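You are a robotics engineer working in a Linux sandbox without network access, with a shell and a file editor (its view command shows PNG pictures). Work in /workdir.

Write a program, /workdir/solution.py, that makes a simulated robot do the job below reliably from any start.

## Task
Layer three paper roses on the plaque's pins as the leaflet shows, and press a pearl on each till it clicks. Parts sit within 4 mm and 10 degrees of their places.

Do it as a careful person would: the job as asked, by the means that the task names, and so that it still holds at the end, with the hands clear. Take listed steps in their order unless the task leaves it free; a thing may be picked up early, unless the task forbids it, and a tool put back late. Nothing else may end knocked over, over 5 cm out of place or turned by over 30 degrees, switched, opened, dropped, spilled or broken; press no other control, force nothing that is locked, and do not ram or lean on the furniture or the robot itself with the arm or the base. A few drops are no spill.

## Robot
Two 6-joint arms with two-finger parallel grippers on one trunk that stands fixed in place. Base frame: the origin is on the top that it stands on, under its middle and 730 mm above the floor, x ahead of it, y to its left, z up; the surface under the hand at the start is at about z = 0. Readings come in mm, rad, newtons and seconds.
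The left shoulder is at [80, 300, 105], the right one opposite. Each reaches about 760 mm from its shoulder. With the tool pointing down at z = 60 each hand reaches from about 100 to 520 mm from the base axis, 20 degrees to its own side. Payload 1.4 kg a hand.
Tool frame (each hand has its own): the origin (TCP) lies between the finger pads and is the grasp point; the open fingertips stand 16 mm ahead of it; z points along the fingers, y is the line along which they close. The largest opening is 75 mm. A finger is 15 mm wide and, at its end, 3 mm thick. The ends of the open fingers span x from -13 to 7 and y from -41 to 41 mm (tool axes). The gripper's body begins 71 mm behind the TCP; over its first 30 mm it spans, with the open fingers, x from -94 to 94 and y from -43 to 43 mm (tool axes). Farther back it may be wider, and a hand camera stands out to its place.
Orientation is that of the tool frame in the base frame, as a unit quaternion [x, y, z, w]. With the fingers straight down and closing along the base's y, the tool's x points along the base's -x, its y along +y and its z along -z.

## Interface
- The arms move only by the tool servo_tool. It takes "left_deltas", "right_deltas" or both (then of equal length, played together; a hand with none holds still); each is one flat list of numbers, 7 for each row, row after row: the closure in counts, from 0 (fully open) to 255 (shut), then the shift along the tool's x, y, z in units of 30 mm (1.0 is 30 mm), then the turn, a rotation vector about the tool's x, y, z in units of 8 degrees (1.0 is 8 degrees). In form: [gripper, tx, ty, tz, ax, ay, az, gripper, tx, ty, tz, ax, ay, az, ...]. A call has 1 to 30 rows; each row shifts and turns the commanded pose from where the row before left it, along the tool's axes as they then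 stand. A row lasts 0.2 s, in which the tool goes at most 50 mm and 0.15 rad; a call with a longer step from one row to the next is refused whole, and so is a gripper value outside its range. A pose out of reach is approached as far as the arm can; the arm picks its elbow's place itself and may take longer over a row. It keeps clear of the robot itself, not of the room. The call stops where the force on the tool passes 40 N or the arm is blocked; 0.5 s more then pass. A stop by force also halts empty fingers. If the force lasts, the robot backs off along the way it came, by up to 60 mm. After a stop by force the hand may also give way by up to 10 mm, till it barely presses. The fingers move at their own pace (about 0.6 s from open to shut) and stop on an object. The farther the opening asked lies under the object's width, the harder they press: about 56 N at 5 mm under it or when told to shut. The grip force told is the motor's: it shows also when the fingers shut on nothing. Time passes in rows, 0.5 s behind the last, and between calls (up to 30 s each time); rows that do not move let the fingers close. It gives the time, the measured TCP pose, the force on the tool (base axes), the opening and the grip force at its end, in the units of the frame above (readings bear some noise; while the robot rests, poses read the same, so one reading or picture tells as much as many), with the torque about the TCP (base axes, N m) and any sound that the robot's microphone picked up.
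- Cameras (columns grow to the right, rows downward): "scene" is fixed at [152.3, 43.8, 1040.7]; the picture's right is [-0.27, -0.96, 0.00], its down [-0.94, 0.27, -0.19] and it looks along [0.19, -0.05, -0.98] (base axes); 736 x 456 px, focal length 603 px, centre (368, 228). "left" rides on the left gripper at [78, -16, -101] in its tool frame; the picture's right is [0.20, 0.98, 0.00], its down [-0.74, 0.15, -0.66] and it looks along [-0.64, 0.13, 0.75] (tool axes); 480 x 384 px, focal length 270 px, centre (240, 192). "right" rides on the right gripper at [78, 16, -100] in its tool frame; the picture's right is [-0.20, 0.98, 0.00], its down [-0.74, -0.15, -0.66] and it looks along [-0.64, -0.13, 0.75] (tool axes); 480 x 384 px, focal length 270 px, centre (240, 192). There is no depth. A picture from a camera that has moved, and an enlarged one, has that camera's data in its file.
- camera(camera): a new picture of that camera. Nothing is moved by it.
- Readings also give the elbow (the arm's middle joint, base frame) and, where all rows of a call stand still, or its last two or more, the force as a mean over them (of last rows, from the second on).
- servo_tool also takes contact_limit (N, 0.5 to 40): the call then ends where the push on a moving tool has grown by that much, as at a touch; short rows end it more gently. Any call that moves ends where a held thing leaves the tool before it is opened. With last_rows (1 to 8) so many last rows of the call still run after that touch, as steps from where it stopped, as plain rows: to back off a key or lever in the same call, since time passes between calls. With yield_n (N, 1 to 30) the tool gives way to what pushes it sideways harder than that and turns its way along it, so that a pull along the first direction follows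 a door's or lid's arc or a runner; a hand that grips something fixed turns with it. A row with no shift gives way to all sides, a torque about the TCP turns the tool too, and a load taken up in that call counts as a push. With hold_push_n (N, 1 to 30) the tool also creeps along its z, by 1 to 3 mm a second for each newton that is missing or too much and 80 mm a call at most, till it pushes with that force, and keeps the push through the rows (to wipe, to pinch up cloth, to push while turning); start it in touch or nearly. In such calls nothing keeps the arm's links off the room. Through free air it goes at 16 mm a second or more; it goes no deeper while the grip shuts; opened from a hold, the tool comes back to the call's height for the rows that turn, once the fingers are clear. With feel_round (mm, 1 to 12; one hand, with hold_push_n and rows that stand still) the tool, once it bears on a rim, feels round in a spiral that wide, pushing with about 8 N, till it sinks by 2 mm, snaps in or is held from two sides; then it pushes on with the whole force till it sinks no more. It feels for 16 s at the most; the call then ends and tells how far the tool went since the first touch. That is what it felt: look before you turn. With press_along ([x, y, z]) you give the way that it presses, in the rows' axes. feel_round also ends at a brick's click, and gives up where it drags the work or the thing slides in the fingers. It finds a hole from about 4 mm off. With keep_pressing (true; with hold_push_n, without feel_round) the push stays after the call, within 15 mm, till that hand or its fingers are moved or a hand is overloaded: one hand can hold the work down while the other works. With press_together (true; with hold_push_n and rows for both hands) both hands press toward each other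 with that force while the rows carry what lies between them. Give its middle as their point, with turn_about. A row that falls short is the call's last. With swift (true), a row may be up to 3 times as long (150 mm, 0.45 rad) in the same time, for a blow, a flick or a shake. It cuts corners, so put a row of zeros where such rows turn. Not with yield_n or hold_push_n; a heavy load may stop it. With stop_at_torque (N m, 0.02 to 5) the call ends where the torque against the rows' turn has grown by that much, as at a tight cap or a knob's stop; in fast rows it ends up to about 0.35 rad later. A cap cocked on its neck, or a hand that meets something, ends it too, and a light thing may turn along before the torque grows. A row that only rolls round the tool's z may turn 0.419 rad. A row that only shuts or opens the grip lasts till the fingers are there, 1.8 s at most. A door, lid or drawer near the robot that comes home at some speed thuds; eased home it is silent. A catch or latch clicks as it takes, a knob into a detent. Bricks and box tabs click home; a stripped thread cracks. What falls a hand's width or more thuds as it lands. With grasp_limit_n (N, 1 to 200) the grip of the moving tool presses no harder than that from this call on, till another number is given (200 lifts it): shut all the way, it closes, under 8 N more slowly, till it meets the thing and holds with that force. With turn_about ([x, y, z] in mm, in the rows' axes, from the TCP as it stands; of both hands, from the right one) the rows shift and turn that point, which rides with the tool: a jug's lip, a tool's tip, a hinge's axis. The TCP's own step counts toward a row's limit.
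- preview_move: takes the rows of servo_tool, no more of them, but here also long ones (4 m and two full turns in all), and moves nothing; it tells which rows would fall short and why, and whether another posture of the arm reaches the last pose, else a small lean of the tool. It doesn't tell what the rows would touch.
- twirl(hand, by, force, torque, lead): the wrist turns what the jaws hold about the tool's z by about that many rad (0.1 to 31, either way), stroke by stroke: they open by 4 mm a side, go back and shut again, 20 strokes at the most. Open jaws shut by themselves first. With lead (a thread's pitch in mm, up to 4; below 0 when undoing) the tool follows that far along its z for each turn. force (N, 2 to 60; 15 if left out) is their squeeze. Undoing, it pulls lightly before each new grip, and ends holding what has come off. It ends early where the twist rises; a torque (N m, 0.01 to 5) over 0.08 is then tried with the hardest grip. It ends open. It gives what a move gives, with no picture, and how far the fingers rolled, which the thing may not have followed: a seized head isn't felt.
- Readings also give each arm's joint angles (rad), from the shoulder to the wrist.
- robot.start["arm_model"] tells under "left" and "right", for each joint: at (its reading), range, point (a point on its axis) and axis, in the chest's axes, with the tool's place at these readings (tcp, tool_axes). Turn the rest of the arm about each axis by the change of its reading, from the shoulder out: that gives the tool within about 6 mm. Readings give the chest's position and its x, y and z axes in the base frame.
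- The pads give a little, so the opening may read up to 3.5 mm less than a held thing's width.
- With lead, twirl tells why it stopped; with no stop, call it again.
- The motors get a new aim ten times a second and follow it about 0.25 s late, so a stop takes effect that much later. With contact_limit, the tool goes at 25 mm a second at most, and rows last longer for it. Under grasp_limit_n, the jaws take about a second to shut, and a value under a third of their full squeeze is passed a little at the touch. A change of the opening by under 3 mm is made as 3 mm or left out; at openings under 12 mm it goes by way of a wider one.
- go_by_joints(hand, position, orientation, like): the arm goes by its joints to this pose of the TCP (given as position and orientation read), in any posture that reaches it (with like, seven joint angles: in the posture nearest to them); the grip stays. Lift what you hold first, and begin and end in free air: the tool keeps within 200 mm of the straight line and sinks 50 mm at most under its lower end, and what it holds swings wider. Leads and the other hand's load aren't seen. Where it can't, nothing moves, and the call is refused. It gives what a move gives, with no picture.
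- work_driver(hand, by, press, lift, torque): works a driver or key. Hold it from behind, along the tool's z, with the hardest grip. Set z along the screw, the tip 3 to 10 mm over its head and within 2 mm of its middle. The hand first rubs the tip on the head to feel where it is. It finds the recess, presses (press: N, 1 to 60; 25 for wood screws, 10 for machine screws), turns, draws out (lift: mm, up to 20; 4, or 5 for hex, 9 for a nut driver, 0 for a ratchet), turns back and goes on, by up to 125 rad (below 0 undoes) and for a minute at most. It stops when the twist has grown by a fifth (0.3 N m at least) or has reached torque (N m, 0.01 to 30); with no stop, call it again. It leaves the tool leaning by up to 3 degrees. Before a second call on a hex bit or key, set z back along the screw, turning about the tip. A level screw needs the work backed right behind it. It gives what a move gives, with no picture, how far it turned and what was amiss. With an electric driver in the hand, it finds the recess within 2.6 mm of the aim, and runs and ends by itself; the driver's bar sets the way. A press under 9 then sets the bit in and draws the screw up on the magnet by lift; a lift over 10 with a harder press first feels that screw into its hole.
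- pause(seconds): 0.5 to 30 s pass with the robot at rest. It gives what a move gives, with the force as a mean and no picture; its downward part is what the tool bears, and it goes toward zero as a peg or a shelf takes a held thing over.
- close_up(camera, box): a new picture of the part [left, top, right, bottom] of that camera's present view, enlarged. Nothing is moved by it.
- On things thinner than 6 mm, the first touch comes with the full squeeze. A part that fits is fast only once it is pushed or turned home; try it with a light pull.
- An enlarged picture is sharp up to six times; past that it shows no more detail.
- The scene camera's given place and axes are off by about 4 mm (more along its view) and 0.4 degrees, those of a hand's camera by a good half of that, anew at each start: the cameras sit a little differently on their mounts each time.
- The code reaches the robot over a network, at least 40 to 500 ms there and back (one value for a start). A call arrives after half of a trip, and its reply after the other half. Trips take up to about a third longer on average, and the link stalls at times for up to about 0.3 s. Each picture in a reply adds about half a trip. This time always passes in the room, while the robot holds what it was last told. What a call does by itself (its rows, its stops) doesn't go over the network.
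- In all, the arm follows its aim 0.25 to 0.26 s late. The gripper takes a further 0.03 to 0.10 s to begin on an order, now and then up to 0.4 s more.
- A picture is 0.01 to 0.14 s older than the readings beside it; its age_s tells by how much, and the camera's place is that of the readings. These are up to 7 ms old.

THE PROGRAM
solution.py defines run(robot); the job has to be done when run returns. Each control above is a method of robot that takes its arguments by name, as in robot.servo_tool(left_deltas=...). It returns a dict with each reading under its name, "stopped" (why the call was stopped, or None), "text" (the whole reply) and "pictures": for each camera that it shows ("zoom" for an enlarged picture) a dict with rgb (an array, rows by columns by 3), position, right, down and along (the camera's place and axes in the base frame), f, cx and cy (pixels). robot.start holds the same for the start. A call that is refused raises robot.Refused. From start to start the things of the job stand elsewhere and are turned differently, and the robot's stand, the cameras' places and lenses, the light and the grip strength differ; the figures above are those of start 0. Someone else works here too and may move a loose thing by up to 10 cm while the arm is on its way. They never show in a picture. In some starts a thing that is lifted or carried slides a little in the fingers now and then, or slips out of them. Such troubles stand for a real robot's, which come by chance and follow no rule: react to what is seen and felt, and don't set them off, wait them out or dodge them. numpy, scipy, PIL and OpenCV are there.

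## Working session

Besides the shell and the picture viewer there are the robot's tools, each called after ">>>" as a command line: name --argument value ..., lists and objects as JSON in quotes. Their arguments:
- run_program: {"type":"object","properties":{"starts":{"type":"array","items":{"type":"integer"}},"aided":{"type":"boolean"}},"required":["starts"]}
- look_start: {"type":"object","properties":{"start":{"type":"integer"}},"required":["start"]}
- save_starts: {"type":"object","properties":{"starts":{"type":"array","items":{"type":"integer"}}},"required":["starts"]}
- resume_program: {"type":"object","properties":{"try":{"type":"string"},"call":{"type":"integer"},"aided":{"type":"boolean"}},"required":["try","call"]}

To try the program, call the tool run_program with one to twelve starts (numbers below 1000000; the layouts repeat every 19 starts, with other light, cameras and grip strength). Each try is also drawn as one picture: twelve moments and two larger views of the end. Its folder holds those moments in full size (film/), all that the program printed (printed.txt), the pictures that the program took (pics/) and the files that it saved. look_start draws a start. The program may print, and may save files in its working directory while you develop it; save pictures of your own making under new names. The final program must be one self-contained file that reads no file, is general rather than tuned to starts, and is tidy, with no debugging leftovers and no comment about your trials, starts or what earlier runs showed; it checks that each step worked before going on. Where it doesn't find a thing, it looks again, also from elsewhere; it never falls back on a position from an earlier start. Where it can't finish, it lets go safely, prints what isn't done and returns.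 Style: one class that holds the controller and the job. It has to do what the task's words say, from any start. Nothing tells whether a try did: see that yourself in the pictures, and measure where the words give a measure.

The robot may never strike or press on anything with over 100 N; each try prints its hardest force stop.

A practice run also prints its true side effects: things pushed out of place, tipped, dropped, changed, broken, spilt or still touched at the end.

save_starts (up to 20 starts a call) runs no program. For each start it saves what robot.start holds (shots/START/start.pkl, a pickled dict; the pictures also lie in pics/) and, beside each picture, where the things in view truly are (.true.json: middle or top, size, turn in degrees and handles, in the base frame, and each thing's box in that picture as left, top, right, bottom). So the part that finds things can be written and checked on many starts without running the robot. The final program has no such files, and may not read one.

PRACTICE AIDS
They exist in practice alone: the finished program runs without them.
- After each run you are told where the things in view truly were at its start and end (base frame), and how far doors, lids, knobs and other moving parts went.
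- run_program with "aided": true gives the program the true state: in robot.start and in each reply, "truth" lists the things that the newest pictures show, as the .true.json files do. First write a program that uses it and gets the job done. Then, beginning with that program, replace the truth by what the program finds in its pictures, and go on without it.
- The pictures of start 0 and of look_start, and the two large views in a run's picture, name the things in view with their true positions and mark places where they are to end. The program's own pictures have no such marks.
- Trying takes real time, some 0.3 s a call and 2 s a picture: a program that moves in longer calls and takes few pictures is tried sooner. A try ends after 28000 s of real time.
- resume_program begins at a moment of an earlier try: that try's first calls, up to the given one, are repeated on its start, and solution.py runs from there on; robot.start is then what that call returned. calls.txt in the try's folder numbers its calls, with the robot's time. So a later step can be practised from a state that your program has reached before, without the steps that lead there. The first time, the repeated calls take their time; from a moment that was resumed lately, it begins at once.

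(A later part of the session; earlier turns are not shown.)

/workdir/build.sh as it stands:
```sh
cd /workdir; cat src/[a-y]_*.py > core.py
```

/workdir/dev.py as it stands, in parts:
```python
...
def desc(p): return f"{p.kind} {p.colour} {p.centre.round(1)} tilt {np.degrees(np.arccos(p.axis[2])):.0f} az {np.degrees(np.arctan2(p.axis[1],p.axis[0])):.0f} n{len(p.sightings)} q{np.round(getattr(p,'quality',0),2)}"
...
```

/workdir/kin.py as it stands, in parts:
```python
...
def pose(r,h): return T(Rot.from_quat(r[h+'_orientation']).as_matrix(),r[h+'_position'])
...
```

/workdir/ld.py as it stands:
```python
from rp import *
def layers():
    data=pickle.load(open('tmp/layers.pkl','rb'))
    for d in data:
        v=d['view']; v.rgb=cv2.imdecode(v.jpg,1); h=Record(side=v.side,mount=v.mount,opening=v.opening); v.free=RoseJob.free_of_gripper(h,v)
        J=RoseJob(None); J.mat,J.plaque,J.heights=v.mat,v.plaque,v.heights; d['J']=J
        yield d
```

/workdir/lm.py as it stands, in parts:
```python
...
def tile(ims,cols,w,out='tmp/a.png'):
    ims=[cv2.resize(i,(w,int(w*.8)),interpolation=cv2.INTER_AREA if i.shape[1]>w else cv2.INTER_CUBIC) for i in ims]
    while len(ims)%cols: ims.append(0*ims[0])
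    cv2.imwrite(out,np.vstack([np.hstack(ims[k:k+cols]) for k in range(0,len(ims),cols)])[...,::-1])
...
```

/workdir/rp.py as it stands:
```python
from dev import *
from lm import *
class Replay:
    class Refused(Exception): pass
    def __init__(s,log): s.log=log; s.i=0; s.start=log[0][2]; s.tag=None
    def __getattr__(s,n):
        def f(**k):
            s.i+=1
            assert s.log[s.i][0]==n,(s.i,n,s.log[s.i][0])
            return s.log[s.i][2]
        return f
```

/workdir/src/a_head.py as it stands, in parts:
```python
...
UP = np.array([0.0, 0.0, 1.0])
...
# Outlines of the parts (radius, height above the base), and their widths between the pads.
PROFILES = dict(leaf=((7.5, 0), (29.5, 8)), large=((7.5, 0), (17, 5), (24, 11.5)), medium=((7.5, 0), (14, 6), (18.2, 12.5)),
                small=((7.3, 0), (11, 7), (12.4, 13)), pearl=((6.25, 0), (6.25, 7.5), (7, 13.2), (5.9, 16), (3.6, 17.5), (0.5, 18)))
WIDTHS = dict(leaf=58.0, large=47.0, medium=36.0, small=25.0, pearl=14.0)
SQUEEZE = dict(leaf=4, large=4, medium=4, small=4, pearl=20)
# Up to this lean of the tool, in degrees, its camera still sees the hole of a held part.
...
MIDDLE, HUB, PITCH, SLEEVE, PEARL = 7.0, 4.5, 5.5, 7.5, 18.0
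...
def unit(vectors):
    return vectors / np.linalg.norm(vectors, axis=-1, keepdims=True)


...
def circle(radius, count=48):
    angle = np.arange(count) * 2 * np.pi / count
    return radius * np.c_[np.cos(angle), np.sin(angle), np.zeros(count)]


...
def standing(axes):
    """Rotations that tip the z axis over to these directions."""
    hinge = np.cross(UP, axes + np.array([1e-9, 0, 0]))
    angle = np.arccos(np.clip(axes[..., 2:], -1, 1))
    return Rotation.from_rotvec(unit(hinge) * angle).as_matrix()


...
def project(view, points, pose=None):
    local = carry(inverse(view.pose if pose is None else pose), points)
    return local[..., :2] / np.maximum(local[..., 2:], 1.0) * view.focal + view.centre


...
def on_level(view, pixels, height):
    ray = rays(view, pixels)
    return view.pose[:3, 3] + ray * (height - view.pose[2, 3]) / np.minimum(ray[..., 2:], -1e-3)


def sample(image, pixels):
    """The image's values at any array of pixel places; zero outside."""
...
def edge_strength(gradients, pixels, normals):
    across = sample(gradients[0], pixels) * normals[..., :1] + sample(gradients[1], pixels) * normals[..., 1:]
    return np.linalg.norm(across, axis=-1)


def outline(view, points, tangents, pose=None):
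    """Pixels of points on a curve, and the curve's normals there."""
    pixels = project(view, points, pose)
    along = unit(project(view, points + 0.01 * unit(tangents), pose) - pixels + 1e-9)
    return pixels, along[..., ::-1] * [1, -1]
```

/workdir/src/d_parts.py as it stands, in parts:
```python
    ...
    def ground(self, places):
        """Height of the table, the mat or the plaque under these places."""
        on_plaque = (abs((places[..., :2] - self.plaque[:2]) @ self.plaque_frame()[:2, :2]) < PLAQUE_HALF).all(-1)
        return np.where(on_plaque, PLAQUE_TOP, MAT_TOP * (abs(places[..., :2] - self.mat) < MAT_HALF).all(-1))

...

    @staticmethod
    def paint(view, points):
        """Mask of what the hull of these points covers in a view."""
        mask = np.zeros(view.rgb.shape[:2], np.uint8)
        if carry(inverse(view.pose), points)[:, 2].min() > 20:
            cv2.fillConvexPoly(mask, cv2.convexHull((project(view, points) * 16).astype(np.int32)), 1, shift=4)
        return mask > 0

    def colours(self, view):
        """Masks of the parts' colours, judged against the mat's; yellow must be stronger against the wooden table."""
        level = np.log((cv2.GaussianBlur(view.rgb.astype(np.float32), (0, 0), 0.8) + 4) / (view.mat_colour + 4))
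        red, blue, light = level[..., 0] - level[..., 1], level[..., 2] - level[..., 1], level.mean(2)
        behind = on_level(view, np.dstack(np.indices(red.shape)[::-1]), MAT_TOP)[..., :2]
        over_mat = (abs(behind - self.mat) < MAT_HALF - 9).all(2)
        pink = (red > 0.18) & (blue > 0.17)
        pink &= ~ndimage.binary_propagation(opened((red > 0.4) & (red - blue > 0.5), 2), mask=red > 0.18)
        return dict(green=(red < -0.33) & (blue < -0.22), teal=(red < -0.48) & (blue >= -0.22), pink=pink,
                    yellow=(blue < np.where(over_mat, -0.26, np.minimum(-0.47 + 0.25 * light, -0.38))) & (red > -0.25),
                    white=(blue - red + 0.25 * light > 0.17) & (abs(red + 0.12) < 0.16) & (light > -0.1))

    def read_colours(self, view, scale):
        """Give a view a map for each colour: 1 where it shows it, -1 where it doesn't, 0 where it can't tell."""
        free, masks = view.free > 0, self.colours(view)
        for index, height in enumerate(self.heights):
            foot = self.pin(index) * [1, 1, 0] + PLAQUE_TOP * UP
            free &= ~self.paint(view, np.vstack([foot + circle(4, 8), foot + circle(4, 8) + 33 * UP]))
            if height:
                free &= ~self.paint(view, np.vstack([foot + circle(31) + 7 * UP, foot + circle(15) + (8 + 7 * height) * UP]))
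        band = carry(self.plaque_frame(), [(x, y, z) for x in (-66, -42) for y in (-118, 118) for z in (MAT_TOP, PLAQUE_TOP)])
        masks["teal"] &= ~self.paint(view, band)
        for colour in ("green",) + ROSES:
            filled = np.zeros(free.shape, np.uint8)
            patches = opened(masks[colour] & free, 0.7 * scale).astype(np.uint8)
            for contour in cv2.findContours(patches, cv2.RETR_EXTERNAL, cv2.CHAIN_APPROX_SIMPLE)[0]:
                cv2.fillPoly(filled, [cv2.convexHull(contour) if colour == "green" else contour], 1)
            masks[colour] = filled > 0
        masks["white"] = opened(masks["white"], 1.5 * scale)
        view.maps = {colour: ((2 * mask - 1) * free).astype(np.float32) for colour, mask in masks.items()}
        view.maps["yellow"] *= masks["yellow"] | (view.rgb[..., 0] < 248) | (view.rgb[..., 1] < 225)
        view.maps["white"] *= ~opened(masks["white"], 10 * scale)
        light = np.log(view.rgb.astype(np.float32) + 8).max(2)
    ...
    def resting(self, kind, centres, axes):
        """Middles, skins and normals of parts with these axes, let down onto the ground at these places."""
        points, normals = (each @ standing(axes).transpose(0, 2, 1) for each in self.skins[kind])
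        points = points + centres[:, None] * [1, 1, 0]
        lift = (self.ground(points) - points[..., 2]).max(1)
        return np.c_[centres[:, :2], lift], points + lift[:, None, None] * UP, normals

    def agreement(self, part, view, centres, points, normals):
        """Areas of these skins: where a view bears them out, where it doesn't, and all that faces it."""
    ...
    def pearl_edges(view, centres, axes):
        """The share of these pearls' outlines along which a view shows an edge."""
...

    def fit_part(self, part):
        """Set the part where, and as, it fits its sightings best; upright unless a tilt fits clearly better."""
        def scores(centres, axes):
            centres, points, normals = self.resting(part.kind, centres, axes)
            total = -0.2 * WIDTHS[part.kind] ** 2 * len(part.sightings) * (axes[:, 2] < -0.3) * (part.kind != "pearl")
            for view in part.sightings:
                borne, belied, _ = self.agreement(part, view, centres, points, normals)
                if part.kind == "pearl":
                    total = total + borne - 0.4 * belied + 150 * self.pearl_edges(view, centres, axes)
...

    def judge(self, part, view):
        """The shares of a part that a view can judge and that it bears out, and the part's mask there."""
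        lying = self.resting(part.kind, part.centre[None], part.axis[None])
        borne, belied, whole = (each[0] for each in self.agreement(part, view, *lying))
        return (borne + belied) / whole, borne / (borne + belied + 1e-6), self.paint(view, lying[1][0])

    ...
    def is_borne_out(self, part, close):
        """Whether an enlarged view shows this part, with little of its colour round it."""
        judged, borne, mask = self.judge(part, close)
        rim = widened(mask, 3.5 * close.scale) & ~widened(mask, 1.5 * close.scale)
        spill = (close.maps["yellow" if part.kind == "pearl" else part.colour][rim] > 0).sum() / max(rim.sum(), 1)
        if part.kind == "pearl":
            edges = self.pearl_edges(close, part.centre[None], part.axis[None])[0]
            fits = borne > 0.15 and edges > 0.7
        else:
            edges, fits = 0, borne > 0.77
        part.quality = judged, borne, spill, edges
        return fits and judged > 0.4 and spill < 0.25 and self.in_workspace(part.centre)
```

```bash
cd /workdir && cp -r src tmp/src018 && python - <<'E'
import re
p='src/a_head.py'; s=open(p).read()
a=s.index('PROFILES = '); b=s.index('WIDTHS = ')
s=s[:a]+'''PROFILES = dict(leaf=((12, 0), (12, 4.5), (29.5, 8)), large=((10.5, 0), (10.5, 4.5), (19, 7.2), (23.3, 12)),
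                medium=((9, 0), (9, 4.5), (14.7, 7.2), (17.5, 13.2)), small=((7.5, 0), (7.5, 4.5), (10.2, 7.5), (11.8, 13.4)),
                pearl=((6.25, 0), (6.25, 7.5), (7, 13.2), (5.9, 16), (3.6, 17.5), (0.5, 18)))
'''+s[b:]
s=s.replace('SQUEEZE = ','''# The tilts, in degrees, in which a part can rest on level ground.
RESTS = dict(leaf=(0, 180), large=(0, 180), medium=(0, 180), small=(0, 61, 180), pearl=(0, 90))
SQUEEZE = ''',1)
open(p,'w').write(s)

p='src/d_parts.py'; s=open(p).read()
a=s.index('    def fit_part'); b=s.index('    def judge')
s=s[:a]+'''    @staticmethod
    def hub_edges(kind, view, centres, axes):
        """The share of these layers' flat undersides round which a view shows an edge."""
        spokes = circle(1) @ standing(axes).transpose(0, 2, 1)
        rims = (centres - MIDDLE * axes)[:, None] + PROFILES[kind][0][0] * spokes
        strength = edge_strength(view.slopes, *outline(view, rims, np.cross(axes[:, None], spokes)))
        return (strength / (strength + 0.012)).mean(1)

    def fit_scores(self, part, centres, axes):
        """Middles of a part let down at these places with these axes, and how well each fits its sightings."""
        centres, points, normals = self.resting(part.kind, centres, axes)
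        total, width = 0.0, WIDTHS[part.kind]
        for view in part.sightings:
            borne, belied, _ = self.agreement(part, view, centres, points, normals)
            if part.kind == "pearl":
                total = total + borne - 0.4 * belied + 150 * self.pearl_edges(view, centres, axes)
            else:
                facing = (unit(view.pose[:3, 3] - centres) * axes).sum(1)
                hole = sample(view.maps["hole"], project(view, centres + axes * (HUB * (facing[:, None] > 0) - MIDDLE)))
                hub = self.hub_edges(part.kind, view, centres, axes) - 0.5
                total = total + borne - belied + 2 * width * hole * (abs(facing) > 0.5) + 8 * width * hub * (facing < -0.3)
        return centres, total

    def polish(self, part, centre, axis, keeps_tilt):
        """Score, middle and axis of the best fit near a guess."""
        for spread in (2.5, 1.6, 1.0, 0.6, 0.35, 0.2):
            steps = np.vstack([np.zeros(6), self.random.normal(size=(40, 6))]) * spread
            axes = unit(axis + 0.08 * steps[:, 3:])
            if keeps_tilt:
                axes = np.c_[unit(axes[:, :2] + 1e-9) * np.hypot(*axis[:2]), np.full(len(axes), axis[2])]
            centres, scores = self.fit_scores(part, centre + steps[:, :3], axes)
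            centre, axis = centres[scores.argmax()], axes[scores.argmax()]
        return scores.max(), centre, axis

    def fit_part(self, part):
        """Set the part where, and as, it fits its sightings best: at rest, unless leaning on something fits clearly better."""
        eye, width = part.sightings[-1].pose[:3, 3], WIDTHS[part.kind]

        def best_of(axes, count, keeps_tilt):
            centres = np.tile(part.centre, (len(axes), 1))
            for _ in range(2):
                heights = self.resting(part.kind, centres, axes)[0][:, 2:]
                centres = eye + (part.centre - eye) * (heights - eye[2]) / (part.centre[2] - eye[2])
            order = np.argsort(-self.fit_scores(part, centres, axes)[1])
            starts = [order[0]]
            for each in order[:40]:
                if (axes[starts] @ axes[each]).max() < 0.85 and len(starts) < count:
                    starts.append(each)
            return max((self.polish(part, centres[each], axes[each], keeps_tilt) for each in starts), key=lambda fit: fit[0])

        fits = []
        for tilt in np.radians(RESTS[part.kind]):
            axes = np.unique((circle(np.sin(tilt), 24) + np.cos(tilt) * UP).round(9), axis=0)
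            fits.append(best_of(axes, 3, True))
        _, part.centre, _ = max(fits, key=lambda fit: fit[0])
        score, centre, axis = best_of(np.vstack([part.axis, unit(self.random.normal(size=(200, 3)))]), 6, False)
        at_edge = np.ptp(self.ground(centre + circle(width / 2, 16))) > 0
        fits.append((score - max(0.6 * width, 14) * len(part.sightings) * (1 if at_edge else 4), centre, axis))
        part.fits = fits  # DEV
        part.score, part.centre, part.axis = max(fits, key=lambda fit: fit[0])

'''+s[b:]
s=s.replace('''        lift = (self.ground(points) - points[..., 2]).max(1)
''','''        lift = (self.ground(points) - points[..., 2]).max(1)
        lift = np.where(axes[:, 2] == -1, np.maximum(lift, self.ground(centres) + MIDDLE), lift)
''')
s=s.replace("part.quality = judged, borne, spill, edges","part.quality = judged, borne, spill, edges  # DEV")
open(p,'w').write(s)
E
sh build.sh; cat > t57.py <<'E'
from ld import *
t=time.time()
for d in layers():
    if len(sys.argv)>1 and not d['state'].startswith(tuple(sys.argv[1:])): continue
    v=d['view']; J=d['J']; J.read_colours(v,v.scale)
    m=cv2.erode((v.maps[d['colour']]>0).astype('u1'),np.ones((3,3))); ys,xs=np.nonzero(m); k=np.hypot(*(np.c_[xs,ys]-project(v,d['centre'])).T)<WIDTHS[d['kind']]/2*v.scale*1.3
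    c=on_level(v,(xs[k].mean(),ys[k].mean()),16); c=on_level(v,(xs[k].mean(),ys[k].mean()),J.ground(c)+7)
    p=Record(kind=d['kind'],colour=d['colour'],centre=c,axis=UP,sightings=[v]); J.fit_part(p); ok=J.is_borne_out(p,v)
    W=WIDTHS[p.kind]
    print(d['run'][9:],d['i'],d['state'],'|',desc(p),ok,'rel',np.round([(f[0]-p.score)/W for f in p.fits],1),'hub',J.hub_edges(p.kind,v,p.fits[-2][1][None],-UP[None]).round(2),'d',(p.centre-d['centre']).round(1))
print(time.time()-t)
E
python t57.py down side tilt
```

```text
901 107 down | medium yellow [ 405.7 -193.6   16. ] tilt 180 az -180 n1 q[0.99 0.99 0.   0.  ] True rel [-7.3  0.  -1.9] hub [0.77] d [ 0.7 -0.3 -3.7]
901 107 down | medium yellow [ 405.5 -193.6   16. ] tilt 180 az -0 n1 q[1. 1. 0. 0.] True rel [-7.8  0.  -2.1] hub [0.88] d [ 0.5 -0.3 -3.7]
901 107 down | medium yellow [ 405.5 -193.9   16. ] tilt 180 az -180 n1 q[0.99 0.99 0.   0.  ] True rel [-9.2  0.  -2.1] hub [0.85] d [ 0.4 -0.5 -3.7]
901 107 down | medium yellow [ 405.7 -193.7   16. ] tilt 180 az -0 n1 q[0.99 0.99 0.   0.  ] True rel [-7.5  0.  -2.3] hub [0.72] d [ 0.6 -0.3 -3.7]
901 136 down | large yellow [447.7 407.2  16. ] tilt 180 az 0 n1 q[0.99 0.99 0.   0.  ] True rel [-9.1  0.  -1.6] hub [0.8] d [ 6.1  2.7 -2.8]
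901 136 down | large yellow [447.5 407.2  16. ] tilt 180 az -0 n1 q[1.   0.99 0.   0.  ] True rel [-8.5  0.  -1.5] hub [0.84] d [ 5.9  2.7 -2.8]
901 136 down | large yellow [447.5 407.1  16. ] tilt 180 az 0 n1 q[1.   0.98 0.   0.  ] True rel [-11.1   0.   -1.7] hub [0.84] d [ 5.9  2.6 -2.8]
901 136 down | large yellow [447.5 407.2  16. ] tilt 180 az 0 n1 q[0.99 0.98 0.   0.  ] True rel [-8.9  0.  -1.3] hub [0.8] d [ 5.9  2.7 -2.8]
903 101 down | small pink [ 454.1 -156.2   16. ] tilt 180 az 0 n1 q[0.99 0.99 0.   0.  ] True rel [-6.2 -5.9  0.  -2.3] hub [0.87] d [ 4.4  2.2 -3. ]
903 101 down | small pink [ 454.  -156.1   16. ] tilt 180 az -0 n1 q[1.   0.97 0.   0.  ] True rel [-7.7 -5.5  0.  -1.9] hub [0.91] d [ 4.2  2.2 -3. ]
903 101 down | small pink [ 454.2 -156.2   16. ] tilt 180 az 0 n1 q[0.99 0.98 0.   0.  ] True rel [-7.2 -5.5  0.  -2.3] hub [0.82] d [ 4.4  2.1 -3. ]
903 101 down | small pink [ 454.1 -156.3   16. ] tilt 180 az -0 n1 q[0.99 0.99 0.   0.  ] True rel [-5.4 -4.8  0.  -2.3] hub [0.87] d [ 4.3  2.  -3. ]
903 132 down | medium yellow [ 395.8 -367.5   16. ] tilt 180 az -0 n1 q[1.   0.99 0.   0.  ] True rel [-8.2  0.  -2.2] hub [0.83] d [ 0.8  0.3 -3.2]
903 132 down | medium yellow [ 395.7 -367.5   16. ] tilt 180 az 0 n1 q[1.   0.99 0.   0.  ] True rel [-8.   0.  -1.9] hub [0.89] d [ 0.7  0.3 -3.2]
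903 132 down | medium yellow [ 395.7 -367.4   16. ] tilt 180 az -180 n1 q[0.99 0.99 0.   0.  ] True rel [-9.7  0.  -2.3] hub [0.87] d [ 0.7  0.3 -3.2]
903 132 down | medium yellow [ 395.6 -367.5   16. ] tilt 180 az -180 n1 q[1.   0.98 0.   0.  ] True rel [-7.5  0.  -2.4] hub [0.84] d [ 0.6  0.3 -3.2]
903 186 down | small teal [ 453.6 -232.4   16. ] tilt 180 az 0 n1 q[0.99 0.98 0.   0.  ] True rel [-6.4 -7.4  0.  -2. ] hub [0.87] d [ 4.3  1.1 -3.1]
903 186 down | small teal [ 453.5 -232.4   16. ] tilt 180 az -0 n1 q[0.99 0.98 0.   0.  ] True rel [-7.2 -6.1  0.  -2.3] hub [0.92] d [ 4.3  1.2 -3.1]
903 186 down | small teal [ 453.5 -232.6   16. ] tilt 180 az 0 n1 q[1.   0.98 0.   0.  ] True rel [-7.3 -5.6  0.  -2.6] hub [0.84] d [ 4.3  1.  -3.1]
903 186 down | small teal [ 453.5 -232.7   16. ] tilt 180 az 0 n1 q[0.99 0.99 0.   0.  ] True rel [-5.9 -4.8  0.  -2.4] hub [0.86] d [ 4.3  0.9 -3.1]
903 221 down | medium pink [376.9 118.7  16. ] tilt 180 az 0 n1 q[0.99 0.75 0.   0.  ] False rel [-7.7  0.  -2.3] hub [0.8] d [ 0.6  0.  -5. ]
903 221 down | medium pink [376.9 118.9  16. ] tilt 180 az -180 n1 q[0.99 0.82 0.   0.  ] True rel [-7.4  0.  -3. ] hub [0.88] d [ 0.6  0.3 -5. ]
903 221 down | medium pink [376.8 118.8  16. ] tilt 180 az -180 n1 q[0.99 0.74 0.   0.  ] False rel [-7.3  0.  -2.4] hub [0.86] d [ 0.5  0.1 -5. ]
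903 221 down | medium pink [376.8 118.9  16. ] tilt 180 az -180 n1 q[0.99 0.72 0.   0.  ] False rel [-7.6  0.  -4. ] hub [0.81] d [ 0.5  0.3 -5. ]
903 251 down | large yellow [412.   86.4  16. ] tilt 180 az -180 n1 q[0.99 0.98 0.   0.  ] True rel [-10.8   0.   -1.8] hub [0.83] d [ 5.1 -1.5 -1.5]
903 251 down | large yellow [412.1  86.6  16. ] tilt 180 az -180 n1 q[0.99 0.99 0.   0.  ] True rel [-8.6  0.  -2.8] hub [0.84] d [ 5.3 -1.4 -1.5]
903 251 down | large yellow [412.   86.3  16. ] tilt 180 az -180 n1 q[0.98 0.97 0.   0.  ] True rel [-10.9   0.   -1.6] hub [0.87] d [ 5.2 -1.6 -1.5]
903 251 down | large yellow [412.   86.4  16. ] tilt 180 az -180 n1 q[0.96 0.98 0.   0.  ] True rel [-9.   0.  -1.4] hub [0.84] d [ 5.1 -1.5 -1.5]
11 531 side | small yellow [366.  272.6  16. ] tilt 180 az 0 n1 q[0.98 0.84 0.03 0.  ] True rel [-0.3 -0.6  0.  -1.2] hub [0.59] d [ 1.9 -1.5  0. ]
11 535 side | small yellow [358.4 272.9  18.8] tilt 61 az -6 n1 q[0.99 0.78 0.   0.  ] True rel [-4.1  0.  -4.4 -2.3] hub [0.49] d [-4.6 -0.6  2.8]
11 540 side | small yellow [358.  274.6  18.8] tilt 61 az -9 n1 q[0.78 0.98 0.   0.  ] True rel [-3.8  0.  -4.7 -2. ] hub [0.48] d [-1.6  2.1  2.8]
11 544 side | small yellow [360.8 276.4  16. ] tilt 180 az 180 n1 q[0.98 0.72 0.04 0.  ] False rel [-2.5 -0.   0.  -1.9] hub [0.64] d [ 1.8  2.8 -2.8]
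11 548 side | small yellow [358.3 273.7  18.8] tilt 61 az -12 n1 q[0.99 0.82 0.   0.  ] True rel [-2.9  0.  -0.7 -1.8] hub [0.72] d [-0.3 -0.1  0.1]
11 553 side | small yellow [358.6 274.2  18.8] tilt 61 az -9 n1 q[0.9  0.86 0.   0.  ] True rel [-3.7  0.  -4.5 -2.3] hub [0.5] d [-1.4  1.5  2.8]
11 557 side | small yellow [358.4 274.   18.8] tilt 61 az -11 n1 q[1.   0.85 0.   0.  ] True rel [-2.3  0.  -0.6 -1.4] hub [0.69] d [ 0.2 -0.5  0. ]
11 565 side | small yellow [358.1 274.4  18.8] tilt 61 az -9 n1 q[0.99 0.97 0.   0.  ] True rel [-4.3  0.  -2.8 -2.4] hub [0.54] d [-3.2 -0.3 -0.2]
11 569 side | small yellow [358.3 274.3  18.9] tilt 61 az -14 n1 q[0.98 0.85 0.   0.  ] True rel [-3.   0.  -1.6 -1.9] hub [0.63] d [ 0.1 -0.3 -0. ]
11 574 side | small yellow [358.4 274.3  18.8] tilt 61 az -12 n1 q[0.86 0.96 0.   0.  ] True rel [-2.6  0.  -0.5 -1.4] hub [0.72] d [-0.1 -0.5  0.1]
2 50 tilt41 | large yellow [220.6 214.8  11.2] tilt 33 az -171 n1 q[0.87 0.98 0.   0.  ] True rel [-2.1 -2.8  0. ] hub [0.42] d [-0.1 -0.6 -1.5]
2 69 tilt6 | large pink [240.2 -59.2  14.7] tilt 176 az -5 n1 q[1.   0.99 0.05 0.  ] True rel [-0.6 -0.3  0. ] hub [0.47] d [ 4.1  3.9 -2. ]
2 188 tilt7 | large pink [238.3 -57.2  15.5] tilt 172 az 11 n1 q[0.99 0.98 0.05 0.  ] True rel [-1.  -0.7  0. ] hub [0.45] d [ 2.8  5.7 -1.2]
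2 242 tilt38 | large yellow [220.3 215.7  13.9] tilt 156 az -4 n1 q[0.97 1.   0.01 0.  ] True rel [-2.8 -3.5  0. ] hub [0.43] d [-1.8  0.2  2. ]
2 253 tilt17 | large yellow [314.1 235.4  16. ] tilt 180 az -180 n1 q[1.   1.   0.15 0.  ] True rel [-1.   0.  -2.3] hub [0.43] d [-0.1  1.2 -1.6]
2 462 tilt24 | small pink [ 264.2 -116.3   16. ] tilt 0 az 0 n1 q[0.99 0.83 0.   0.  ] True rel [ 0.  -1.1 -0.5 -1.5] hub [0.6] d [-0.1 -0.9 -2.1]
4 54 tilt80 | small teal [507.9 -69.2  18.6] tilt 61 az -41 n1 q[0.99 0.98 0.   0.  ] True rel [-2.1  0.  -3.6 -1.7] hub [0.74] d [-3.2  0.6 -1.5]
4 477 tilt17 | small pink [ 243.1 -155.6   16. ] tilt 0 az 0 n1 q[0.99 0.97 0.   0.  ] True rel [ 0.  -1.8 -0.3 -0.7] hub [0.63] d [-0.1 -0.3 -1.8]
5 48 tilt47 | medium teal [201.  271.5  11. ] tilt 48 az 171 n1 q[0.99 0.95 0.01 0.  ] True rel [-3.6 -1.8  0. ] hub [0.43] d [ 1.2 -0.5  0.1]
5 374 tilt51 | medium teal [200.9 271.6  10.9] tilt 48 az 165 n1 q[1.   0.99 0.   0.  ] True rel [-2.8 -0.7  0. ] hub [0.38] d [ 0.3 -0.4 -0.5]
6 32 tilt9 | large yellow [256.3 479.8  16. ] tilt 0 az 0 n1 q[0.99 0.98 0.1  0.  ] True rel [ 0.  -0.9 -0.6] hub [0.53] d [ 0.8  0.2 -1. ]
6 37 tilt2 | leaf green [166.3 481.8  10.5] tilt 179 az -43 n1 q[1.   0.97 0.06 0.  ] True rel [-1.6 -2.2  0. ] hub [0.49] d [-1.2  5.5 -5.7]
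6 80 tilt4 | leaf green [168.8 479.8  10.3] tilt 179 az 19 n1 q[1.   0.99 0.02 0.  ] True rel [-3.2 -3.5  0. ] hub [0.45] d [ 1.5  3.8 -6.2]
6 341 tilt35 | large pink [223.3 260.6  16. ] tilt 180 az 180 n1 q[0.98 0.88 0.   0.  ] True rel [-8.2  0.  -0.3] hub [0.82] d [ 3.5  7.2 -4.5]
6 356 tilt179 | large pink [223.2 260.6  16. ] tilt 180 az -180 n1 q[0.99 0.97 0.02 0.  ] True rel [-7.9  0.  -1.8] hub [0.89] d [-1.1 -0.2  2. ]
7 52 tilt36 | medium yellow [222.   55.9  10.9] tilt 48 az -178 n1 q[0.93 0.98 0.   0.  ] True rel [-3.6 -3.2  0. ] hub [0.49] d [ 6.   1.5 -4.1]
7 69 tilt15 | small teal [ 393. -280.   16.] tilt 0 az -0 n1 q[0.99 0.99 0.   0.  ] True rel [ 0.  -2.  -3.6 -2.1] hub [0.51] d [ 0.2 -0.1 -1.4]
7 495 tilt51 | medium yellow [219.4  60.1  13.5] tilt 152 az 12 n1 q[0.99 0.99 0.   0.  ] True rel [-3.7 -3.3  0. ] hub [0.51] d [-2.8 -0.4  2.1]
7 664 tilt21 | small teal [ 392.9 -279.8   16. ] tilt 0 az 0 n1 q[1.   0.99 0.   0.  ] True rel [ 0.  -2.6 -1.  -1.6] hub [0.57] d [-0.1 -0.4 -2. ]
7 677 tilt26 | small teal [ 338.7 -240.    16. ] tilt 0 az 0 n1 q[0.99 0.98 0.   0.  ] True rel [ 0.  -1.9 -0.6 -1.5] hub [0.66] d [ 0.8  0.1 -2.4]
7 681 tilt19 | small teal [ 338.7 -240.1   16. ] tilt 0 az 180 n1 q[0.99 0.99 0.   0.  ] True rel [ 0.  -2.7 -0.9 -1.6] hub [0.61] d [ 0.7 -0.  -1.9]
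9 34 tilt51 | large yellow [309.  342.7  18. ] tilt 141 az -86 n1 q[0.99 0.76 0.01 0.  ] False rel [-10.8  -9.9   0. ] hub [0.48] d [-0.6  2.6  2.1]
9 56 tilt88 | small teal [ 513.9 -151.1   18.7] tilt 61 az -45 n1 q[0.99 0.98 0.   0.  ] True rel [-2.7  0.  -3.5 -2. ] hub [0.74] d [-1.2 -1.1 -2.3]
9 225 tilt40 | large yellow [309.  336.   12.8] tilt 38 az 94 n1 q[0.99 0.98 0.   0.  ] True rel [-8.  -5.2  0. ] hub [0.37] d [-0.  -0.9  0.4]
24.236109018325806
```

```bash
cd /workdir && grep "small teal" runs/018_start4/out.txt runs/018_start9/out.txt | cut -c1-200; sed -i 's/hub = self.hub_edges(part.kind, view, centres, axes) - 0.5/hub = self.hub_edges(part.kind, view, centres, axes) - 0.7/; s/8 \* width \* hub/12 * width * hub/' src/d_parts.py; sh build.sh; python t57.py | awk '{print}' > tmp/t57.txt; grep -c . tmp/t57.txt; grep -v " down |.*tilt 180.*True" tmp/t57.txt | grep -v " up |.*tilt 0 .*True" | cut -c1-200
```

```text
runs/018_start4/out.txt:[ 54    93]    found small teal [511.1 -69.8  20.1] tilt 80 az -164 n1 q[0.99 0.9  0.01 0.  ]
runs/018_start4/out.txt:[644   975] plan small teal [511.1 -69.8  20.1] tilt 80 az -164 n1 q[0.99 0.9  0.01 0.  ] | right head 20 (bear 25 r 511) lean 32 end -36 crowd 0.0 0.2s
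runs/018_start4/out.txt:[649   988]   inspect False small teal [512.2 -72.2  16. ] tilt 0 az 0 n2 q[0.99 0.92 0.   0.  ]
runs/018_start4/out.txt:[649   988] plan small teal [512.2 -72.2  16. ] tilt 0 az 0 n2 q[0.99 0.92 0.   0.  ] | right head 30 (bear 25 r 511) lean 20 end 20 crowd 0.0 0.5s
runs/018_start4/out.txt:[653   995]   inspect True small teal [512.1 -72.2  16. ] tilt 0 az 0 n3 q[1.   0.91 0.   0.  ]
runs/018_start4/out.txt:[667  1022]    found small teal [ 294.8 -155.9   16. ] tilt 0 az 0 n1 q[0.99 0.93 0.   0.  ]
runs/018_start4/out.txt:[667  1022] plan small teal [ 294.8 -155.9   16. ] tilt 0 az 0 n1 q[0.99 0.93 0.   0.  ] | right head 30 (bear 28 r 279) lean 0 end None crowd 0.0 0.2s
runs/018_start4/out.txt:[671  1030]   inspect True small teal [ 295.1 -155.8   16. ] tilt 0 az 0 n2 q[0.99 0.92 0.   0.  ]
runs/018_start9/out.txt:[ 56    87]    found small teal [ 515.1 -150.    21. ] tilt 88 az -175 n1 q[0.99 0.9  0.   0.  ]
runs/018_start9/out.txt:[519   687] plan small teal [ 515.1 -150.    21. ] tilt 88 az -175 n1 q[0.99 0.9  0.   0.  ] | right head 10 (bear 17 r 494) lean 32 end -36 crowd 0.0 0.3s
runs/018_start9/out.txt:[523   692]   inspect False small teal [ 517.3 -154.1   16. ] tilt 0 az 0 n2 q[0.99 0.94 0.   0.  ]
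runs/018_start9/out.txt:[523   692] plan small teal [ 517.3 -154.1   16. ] tilt 0 az 0 n2 q[0.99 0.94 0.   0.  ] | right head -80 (bear 17 r 495) lean 0 end None crowd 0.0 0.2s
runs/018_start9/out.txt:[527   700]   inspect True small teal [ 517.1 -154.1   16. ] tilt 0 az 0 n3 q[0.98 0.94 0.   0.  ]
177
903 221 down | medium pink [376.9 118.8  16. ] tilt 180 az -0 n1 q[0.99 0.75 0.   0.  ] False rel [-6.5  0.  -2. ] hub [0.8] d [ 0.6  0.1 -5. ]
903 221 down | medium pink [376.8 118.8  16. ] tilt 180 az -180 n1 q[0.99 0.74 0.   0.  ] False rel [-6.3  0.  -2.9] hub [0.86] d [ 0.5  0.1 -5. ]
903 221 down | medium pink [376.8 118.9  16. ] tilt 180 az -0 n1 q[0.99 0.72 0.   0.  ] False rel [-6.4  0.  -2.6] hub [0.81] d [ 0.5  0.3 -5. ]
11 531 side | small yellow [361.7 274.4  16. ] tilt 0 az 0 n1 q[0.99 0.85 0.01 0.  ] True rel [ 0.  -1.1 -1.8 -1.5] hub [0.59] d [-2.4  0.4  0. ]
11 535 side | small yellow [358.4 272.9  18.8] tilt 61 az -6 n1 q[0.99 0.78 0.   0.  ] True rel [-4.1  0.  -6.7 -2.3] hub [0.53] d [-4.6 -0.6  2.8]
11 540 side | small yellow [358.  274.6  18.8] tilt 61 az -9 n1 q[0.78 0.98 0.   0.  ] True rel [-3.8  0.  -7.5 -2. ] hub [0.61] d [-1.6  2.1  2.8]
11 544 side | small yellow [358.3 274.   18.8] tilt 61 az -6 n1 q[1.   0.85 0.   0.  ] True rel [-2.5  0.  -1.7 -2.2] hub [0.72] d [-0.8  0.4  0. ]
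11 548 side | small yellow [358.3 273.7  18.8] tilt 61 az -12 n1 q[0.99 0.82 0.   0.  ] True rel [-2.9  0.  -2.2 -2.5] hub [0.72] d [-0.3 -0.1  0.1]
11 553 side | small yellow [358.6 274.2  18.8] tilt 61 az -9 n1 q[0.9  0.86 0.   0.  ] True rel [-3.7  0.  -6.5 -2.3] hub [0.63] d [-1.4  1.5  2.8]
11 557 side | small yellow [358.4 274.   18.8] tilt 61 az -11 n1 q[1.   0.85 0.   0.  ] True rel [-2.3  0.  -2.2 -2.2] hub [0.69] d [ 0.2 -0.5  0. ]
11 565 side | small yellow [358.1 274.4  18.8] tilt 61 az -9 n1 q[0.99 0.97 0.   0.  ] True rel [-4.3  0.  -5.  -2.4] hub [0.54] d [-3.2 -0.3 -0.2]
11 569 side | small yellow [358.3 274.3  18.9] tilt 61 az -14 n1 q[0.98 0.85 0.   0.  ] True rel [-3.   0.  -3.5 -2.3] hub [0.63] d [ 0.1 -0.3 -0. ]
11 574 side | small yellow [358.4 274.3  18.8] tilt 61 az -12 n1 q[0.86 0.96 0.   0.  ] True rel [-2.6  0.  -2.  -2.3] hub [0.72] d [-0.1 -0.5  0.1]
2 50 tilt41 | large yellow [220.6 214.8  11.2] tilt 33 az -171 n1 q[0.87 0.98 0.   0.  ] True rel [-2.1 -5.5  0. ] hub [0.42] d [-0.1 -0.6 -1.5]
2 69 tilt6 | large pink [235.4 -62.4  16. ] tilt 0 az 0 n1 q[0.99 0.95 0.01 0.  ] True rel [ 0.  -2.2 -0.6] hub [0.47] d [-0.7  0.7 -0.7]
2 188 tilt7 | large pink [236.4 -61.8  16. ] tilt 0 az 0 n1 q[1.   0.94 0.   0.  ] True rel [ 0.  -2.5 -0.3] hub [0.49] d [ 0.9  1.1 -0.7]
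2 242 tilt38 | large yellow [220.7 214.2  11.5] tilt 35 az 157 n1 q[0.97 0.99 0.   0.  ] True rel [-2.5 -5.8  0. ] hub [0.43] d [-1.4 -1.3 -0.4]
2 253 tilt17 | large yellow [314.1 234.8  16. ] tilt 0 az 0 n1 q[1.   0.98 0.06 0.  ] True rel [ 0.  -1.7 -2.4] hub [0.43] d [-0.1  0.6 -1.6]
2 462 tilt24 | small pink [ 264.2 -116.3   16. ] tilt 0 az 0 n1 q[0.99 0.83 0.   0.  ] True rel [ 0.  -1.1 -2.6 -2.1] hub [0.59] d [-0.1 -0.9 -2.1]
4 54 tilt80 | small teal [511.2 -70.6  18.6] tilt 61 az 163 n1 q[1.   0.89 0.02 0.  ] True rel [-0.5  0.  -3.4 -1.5] hub [0.74] d [ 0.1 -0.8 -1.5]
4 477 tilt17 | small pink [ 243.1 -155.6   16. ] tilt 0 az 0 n1 q[0.99 0.97 0.   0.  ] True rel [ 0.  -1.8 -2.2 -2.3] hub [0.63] d [-0.1 -0.3 -1.8]
5 48 tilt47 | medium teal [195.5 273.5  11.4] tilt 19 az -49 n1 q[0.99 0.94 0.   0.  ] True rel [-1.4 -2.3  0. ] hub [0.44] d [-4.3  1.5  0.5]
5 53 up | small pink [481.7 -23.3  18.7] tilt 61 az 169 n1 q[0.99 0.95 0.01 0.  ] True rel [-0.1  0.  -3.7 -2.2] hub [0.69] d [-0.4  3.   2.7]
5 374 tilt51 | medium teal [200.8 271.5  10.9] tilt 48 az 164 n1 q[1.   0.99 0.   0.  ] True rel [-2.7 -3.6  0. ] hub [0.37] d [ 0.2 -0.5 -0.5]
6 32 tilt9 | large yellow [256.3 479.8  16. ] tilt 0 az 0 n1 q[0.99 0.98 0.1  0.  ] True rel [ 0.  -3.2 -0.6] hub [0.53] d [ 0.8  0.2 -1. ]
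6 37 tilt2 | leaf green [167.2 476.4  16.6] tilt 3 az 111 n1 q[1.   0.95 0.03 0.  ] True rel [-0.3 -3.1  0. ] hub [0.51] d [-0.3  0.1  0.4]
6 80 tilt4 | leaf green [168.8 479.8  10.3] tilt 179 az 19 n1 q[1.   0.99 0.02 0.  ] True rel [-0.6 -3.6  0. ] hub [0.45] d [ 1.5  3.8 -6.2]
6 341 tilt35 | large pink [223.4 260.5  16. ] tilt 180 az 0 n1 q[0.99 0.88 0.   0.  ] True rel [-7.2  0.  -0.8] hub [0.82] d [ 3.6  7.1 -4.5]
6 356 tilt179 | large pink [223.5 260.8  16. ] tilt 180 az -0 n1 q[0.99 0.97 0.03 0.  ] True rel [-7.2  0.  -1.9] hub [0.91] d [-0.8  0.   2. ]
7 52 tilt36 | medium yellow [222.4  55.8  11.5] tilt 47 az -165 n1 q[0.94 0.97 0.01 0.  ] True rel [-3. -5.  0.] hub [0.5] d [ 6.4  1.4 -3.5]
7 69 tilt15 | small teal [ 393. -280.   16.] tilt 0 az -0 n1 q[0.99 0.99 0.   0.  ] True rel [ 0.  -2.  -6.  -2.4] hub [0.51] d [ 0.2 -0.1 -1.4]
7 495 tilt51 | medium yellow [222.1  60.4  11.5] tilt 53 az -169 n1 q[0.99 0.98 0.   0.  ] True rel [-2.3 -4.   0. ] hub [0.56] d [-0.1 -0.1  0.1]
7 664 tilt21 | small teal [ 392.9 -279.8   16. ] tilt 0 az 0 n1 q[1.   0.99 0.   0.  ] True rel [ 0.  -2.6 -3.1 -2.2] hub [0.58] d [-0.1 -0.4 -2. ]
7 677 tilt26 | small teal [ 338.7 -240.    16. ] tilt 0 az 0 n1 q[0.99 0.98 0.   0.  ] True rel [ 0.  -1.9 -2.4 -2.3] hub [0.66] d [ 0.8  0.1 -2.4]
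7 681 tilt19 | small teal [ 338.7 -240.1   16. ] tilt 0 az 180 n1 q[0.99 0.99 0.   0.  ] True rel [ 0.  -2.7 -2.8 -2.4] hub [0.61] d [ 0.7 -0.  -1.9]
9 34 tilt51 | large yellow [308.6 339.7  15.5] tilt 53 az 87 n1 q[0.99 0.85 0.1  0.  ] True rel [-10.4 -11.7   0. ] hub [0.54] d [-1.  -0.4 -0.4]
9 55 up | small pink [489.9 -95.   18.7] tilt 61 az 167 n1 q[0.99 0.94 0.01 0.  ] True rel [-0.8  0.  -2.6 -1.9] hub [0.77] d [0.1 2.9 2.7]
9 56 tilt88 | small teal [ 517.6 -153.1   18.4] tilt 61 az 156 n1 q[0.99 0.9  0.   0.  ] True rel [-0.6  0.  -2.8 -1.6] hub [0.77] d [ 2.5 -3.1 -2.6]
9 225 tilt40 | large yellow [308.6 336.6  12.8] tilt 38 az 88 n1 q[0.99 0.97 0.   0.  ] True rel [-8.1 -8.3  0. ] hub [0.37] d [-0.4 -0.3  0.4]
70.42943954467773
```

```bash
cd /workdir && grep -v "found\|unnamed" runs/018_start6/out.txt | cut -c1-210 | sed -n 1,110p
```

```text
[ 28    62]    plaque True [1.99 0.29 0.04] ([70, 46], 116)
[ 75   157] ===== leaf 0
[ 75   157] plan leaf green [167.5 476.3  16.2] tilt 2 az 80 n1 q[1.   0.94 0.03 0.  ] | left head 60 (bear 59 r 197) lean 0 end 0 crowd 0.0 0.2s
[ 80   169]   inspect True leaf green [167.3 476.   16.5] tilt 4 az 66 n2 q[0.99 0.94 0.   0.  ]
[ 84   181]   pick True opening 57.6
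[ 84   181]   put_down
[ 95   203]   put at [344.67  68.88  16.68]
[ 95   203] plan leaf green [347.4  71.3  16. ] tilt 0 az 0 n1 q[0.99 0.93 0.   0.  ] | left head -40 (bear -40 r 366) lean 0 end None crowd 0.0 0.2s
[ 99   208]   inspect True leaf green [347.   71.4  16. ] tilt 0 az 0 n2 q[1.   0.92 0.   0.  ]
[105   224]   pick True opening 57.3
[107   224]   hold [ 2.73  1.09 19.66] tilt [-0.39  0.38] clarity 2.63
[110   231]   check (array([-0.1 , -0.12]), np.float64(2.480560352252532)) base-pin [-3.19 -0.23  4.9 ] axis [ 1.23 -0.56] open 57.3
[115   239]   lined 3 calls [-0.12  0.32  3.6 ] plaque [219.92 110.36  -0.03]
[120   245]   check (array([-0.17,  0.5 ]), np.float64(3.150231289854462)) base-pin [-0.14  0.32 -9.5 ] axis [ 2.87 -2.59] open 57.3
[125   252]   seated True (1.5, np.float64(2.7570617936598194))
[125   252] ===== leaf 1
[125   252] plan leaf green [401.5 -81.7  16. ] tilt 0 az 0 n1 q[0.95 0.96 0.02 0.  ] | right head 10 (bear 30 r 415) lean 12 end None crowd 0.0 0.3s
[130   266]   inspect False leaf green [373.8 -49.   37.6] tilt 85 az -111 n1 q[0.73 0.6  0.2  0.  ]
[130   266]   pick False opening 72.0
[130   266] plan leaf green [ 171.1 -207.9   16. ] tilt 0 az 0 n1 q[1.   0.95 0.07 0.  ] | right head 70 (bear 32 r 153) lean 12 end None crowd 0.0 0.3s
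[134   275]   inspect True leaf green [ 171.5 -202.4   16. ] tilt 0 az 0 n2 q[0.99 0.92 0.02 0.  ]
[135   278]    !! servo_tool None ["right hand out of reach, approached as far as the arm can: row 3 (row 3: the arm would meet the robot's body; short by 6.0 mm and 0.0 rad)"]
[135   278] TROUBLE RuntimeError("the arm can't get there") ['pick', 'pick', 'go', 'follow', 'play_aims']
[141   293]   seated False (-2.75, np.float64(1.9140979745912174))
[141   293] plan leaf green [ 171.5 -202.4   16. ] tilt 0 az 0 n2 q[0.99 0.92 0.02 0.  ] | right head -0 (bear 34 r 156) lean 12 end None crowd 0.0 0.3s
[146   306]   inspect True leaf green [ 171.6 -203.8   16. ] tilt 0 az 0 n3 q[0.99 0.93 0.01 0.  ]
[150   317]   pick True opening 57.3
[152   317]   hold [ 3.99  0.92 19.88] tilt [-11.22  -1.07] clarity 3.06
[155   325]   check (array([ 0.3 , -0.24]), np.float64(2.8642364943991003)) base-pin [ 4.43 -0.94 12.5 ] axis [-0.6  -1.27] open 57.3
[160   333]   lined 3 calls [ 0.3  -0.13  4.14] plaque [219.9  110.57  -0.08]
[167   343]   check (array([ 0.19, -0.52]), np.float64(2.5452969917914605)) base-pin [  1.43   0.01 -11.27] axis [1.42 0.82] open 57.3
[172   351]   seated True (-0.5, np.float64(2.506920964055736))
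[172   351] ===== leaf 2
[177   366] plan leaf green [376.4 -36.1  16. ] tilt 0 az 0 n1 q[1.   0.95 0.02 0.  ] | right head 40 (bear 37 r 419) lean 0 end None crowd 0.0 0.2s
[182   380]   inspect True leaf green [374.5 -33.1  16. ] tilt 0 az 0 n2 q[0.99 0.92 0.   0.  ]
[184   388]   pick True opening 57.6
[186   388]   hold [ 1.21  1.64 20.32] tilt [-0.13 -0.03] clarity 2.96
[189   394]   check (array([-0.03,  0.06]), np.float64(2.6499955279656127)) base-pin [-4.12 -2.59 -1.49] axis [0.95 2.  ] open 57.6
[206   418]   lined 15 calls [-0.09 -0.33  3.6 ] plaque [219.92 110.69   0.  ]
[211   424]   check (array([-0.01,  0.08]), np.float64(3.0684284650019245)) base-pin [ 0.72  0.57 -7.41] axis [0.05 2.16] open 57.6
[216   432]   seated True (-0.25, np.float64(2.5415838945031815))
[216   432] ===== large 0
[216   432] plan large pink [ 329.6 -248.    16. ] tilt 0 az 0 n1 q[1.   0.95 0.   0.  ] | right head 10 (bear 8 r 290) lean 20 end None crowd 0.0 0.7s
[220   441]   inspect True large pink [ 329.5 -247.9   16. ] tilt 0 az 0 n2 q[1.   0.96 0.   0.  ]
[225   455]   pick True opening 45.3
[227   455]   hold [ 7.71  1.29 19.31] tilt [-19.61   1.03] clarity 2.48
[230   463]   check (array([ 0.14, -0.17]), np.float64(2.446756684903206)) base-pin [ 3.81 -2.56  1.01] axis [-1.2   1.69] open 45.3
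[247   488]   lined 16 calls [ 1.48  3.97 10.95] plaque [219.74 110.23  -0.14]
[256   501]   check (array([0.81, 0.15]), np.float64(2.1967762926296635)) base-pin [ 2.45  5.39 27.12] axis [-0.09  1.41] open 45.3
[256   501] TROUBLE RuntimeError('it has slid in the fingers') ['thread', 'check_hold', 'check_hold']
[257   504]   put_down
[266   520]   put at [345.41  70.93  16.75]
[269   526]   seated False (-5.5, np.float64(3.041933360537965))
[269   526] plan large pink [343.7  69.4  16. ] tilt 0 az 0 n1 q[1.   0.97 0.   0.  ] | left head -40 (bear -41 r 365) lean 0 end None crowd 0.0 0.2s
[275   543]   inspect True large pink [343.8  69.4  16. ] tilt 0 az 0 n2 q[0.99 0.94 0.   0.  ]
[280   557]   pick True opening 45.6
[282   557]   hold [ 0.29  1.12 19.64] tilt [ 0.36 -0.22] clarity 2.71
[285   563]   check (array([ 0.03, -0.23]), np.float64(2.1458507032034495)) base-pin [-0.54  1.09  4.53] axis [ 0.16 -0.39] open 45.6
[288   568]   lined 1 calls [0.33 0.   4.29] plaque [219.96 110.38   0.02]
[294   576]   check (array([0.01, 2.11]), np.float64(2.101631296450711)) base-pin [-1.13  1.16 -6.49] axis [ 2.38 -1.86] open 45.6
[294   576] TROUBLE RuntimeError('it has slid in the fingers') ['thread', 'check_hold', 'check_hold']
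[295   580]   put_down
[305   597]   put at [345.87  69.99  16.71]
[308   603]   seated False (-4.25, np.float64(2.785789917818618))
[308   603] plan large pink [345.6  70.6  16. ] tilt 0 az 0 n1 q[0.98 0.96 0.   0.  ] | left head -40 (bear -40 r 365) lean 0 end None crowd 0.0 0.2s
[312   611]   inspect True large pink [346.2  70.6  16. ] tilt 0 az 0 n2 q[0.99 0.95 0.   0.  ]
[316   623]   pick True opening 45.3
[318   623]   hold [-0.2   1.32 20.31] tilt [-0.24 -0.3 ] clarity 2.58
[321   629]   check (array([-0.02, -0.18]), np.float64(2.2498470220422337)) base-pin [0.35 0.17 6.43] axis [ 0.29 -0.39] open 45.3
[326   637]   lined 3 calls [ 0.34 -0.25  2.59] plaque [219.96 110.35  -0.01]
[330   645]    !! servo_tool stopped in row 4 (left hand): the held thing left the tool; the commanded pose is now the measured one ['stopped in row 4 (left hand): the held thing left the tool; the commanded po
[330   645] TROUBLE RuntimeError('stopped in row 4 (left hand): the held thing left the tool; the commanded pose is now the measured one') ['thread', 'shift', 'follow', 'play_aims']
[337   655]   seated False (-3.0, np.float64(2.5805704676896806))
[341   660] plan large pink [219.8 253.4  20.5] tilt 35 az 110 n1 q[1.   0.89 0.17 0.  ] | left head -70 (bear -19 r 162) lean 12 end -22 crowd 0.0 0.2s
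[345   669]   inspect False large pink [218.2 265.8  17.7] tilt 16 az -102 n1 q[1.   0.85 0.14 0.  ]
[345   669]   pick False opening 61.5
[345   669] plan large pink [218.2 265.8  17.7] tilt 16 az -102 n1 q[1.   0.85 0.14 0.  ] | left head 70 (bear -15 r 156) lean 16 end 0 crowd 0.0 0.2s
[350   682]   inspect False large pink [223.7 259.8  14.2] tilt 178 az -134 n2 q[0.99 0.91 0.01 0.  ]
[350   682]   pick False opening 61.5
[350   682] plan large pink [223.7 259.8  14.2] tilt 178 az -134 n2 q[0.99 0.91 0.01 0.  ] | right head 60 (bear 72 r 578) lean 36 end -52 crowd 0.3 0.5s
[356   702]   inspect True large pink [224.3 260.8  14. ] tilt 179 az -176 n3 q[0.99 0.95 0.1  0.  ]
[362   718]   pick True opening 45.6
[362   718]   put_down
[369   736] TROUBLE RuntimeError("the arm hasn't followed") ['put_down', 'put_down', 'settle', 'shift', 'follow']
[370   738] TROUBLE RuntimeError('a pose is out of reach') ['regain', 'go']
[371   740] TROUBLE RuntimeError('a pose is out of reach') ['regain', 'go']
[372   742] TROUBLE RuntimeError('a pose is out of reach') ['regain', 'go']
[373   743] TROUBLE RuntimeError('a pose is out of reach') ['regain', 'go']
[374   745] TROUBLE RuntimeError('a pose is out of reach') ['regain', 'go']
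[375   747] TROUBLE RuntimeError('a pose is out of reach') ['regain', 'go']
[376   749] TROUBLE RuntimeError('a pose is out of reach') ['regain', 'go']
[377   751] TROUBLE RuntimeError('a pose is out of reach') ['regain', 'go']
[378   752] TROUBLE RuntimeError('a pose is out of reach') ['regain', 'go']
[379   754] TROUBLE RuntimeError('a pose is out of reach') ['regain', 'go']
[380   756] TROUBLE RuntimeError('a pose is out of reach') ['regain', 'go']
[381   758] TROUBLE RuntimeError('a pose is out of reach') ['regain', 'go']
[382   760] TROUBLE RuntimeError('a pose is out of reach') ['regain', 'go']
[383   762] TROUBLE RuntimeError('a pose is out of reach') ['regain', 'go']
[384   763] TROUBLE RuntimeError('a pose is out of reach') ['regain', 'go']
[385   765] TROUBLE RuntimeError('a pose is out of reach') ['regain', 'go']
[386   767] TROUBLE RuntimeError('a pose is out of reach') ['regain', 'go']
[387   769] TROUBLE RuntimeError('a pose is out of reach') ['regain', 'go']
[387   769] END Traceback (most recent call last):
  File "solution.py", line 46, in run
    try: mapping(S,J) if n==900 else flips(S,J) if n in(901,903) else J.build()
                                                                      ~~~~~~~^^
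  File "/workdir/core.py", line 1415, in build
    self.add(kind, index)
    ~~~~~~~~^^^^^^^^^^^^^
  File "/workdir/dev.py", line 44, in add
```

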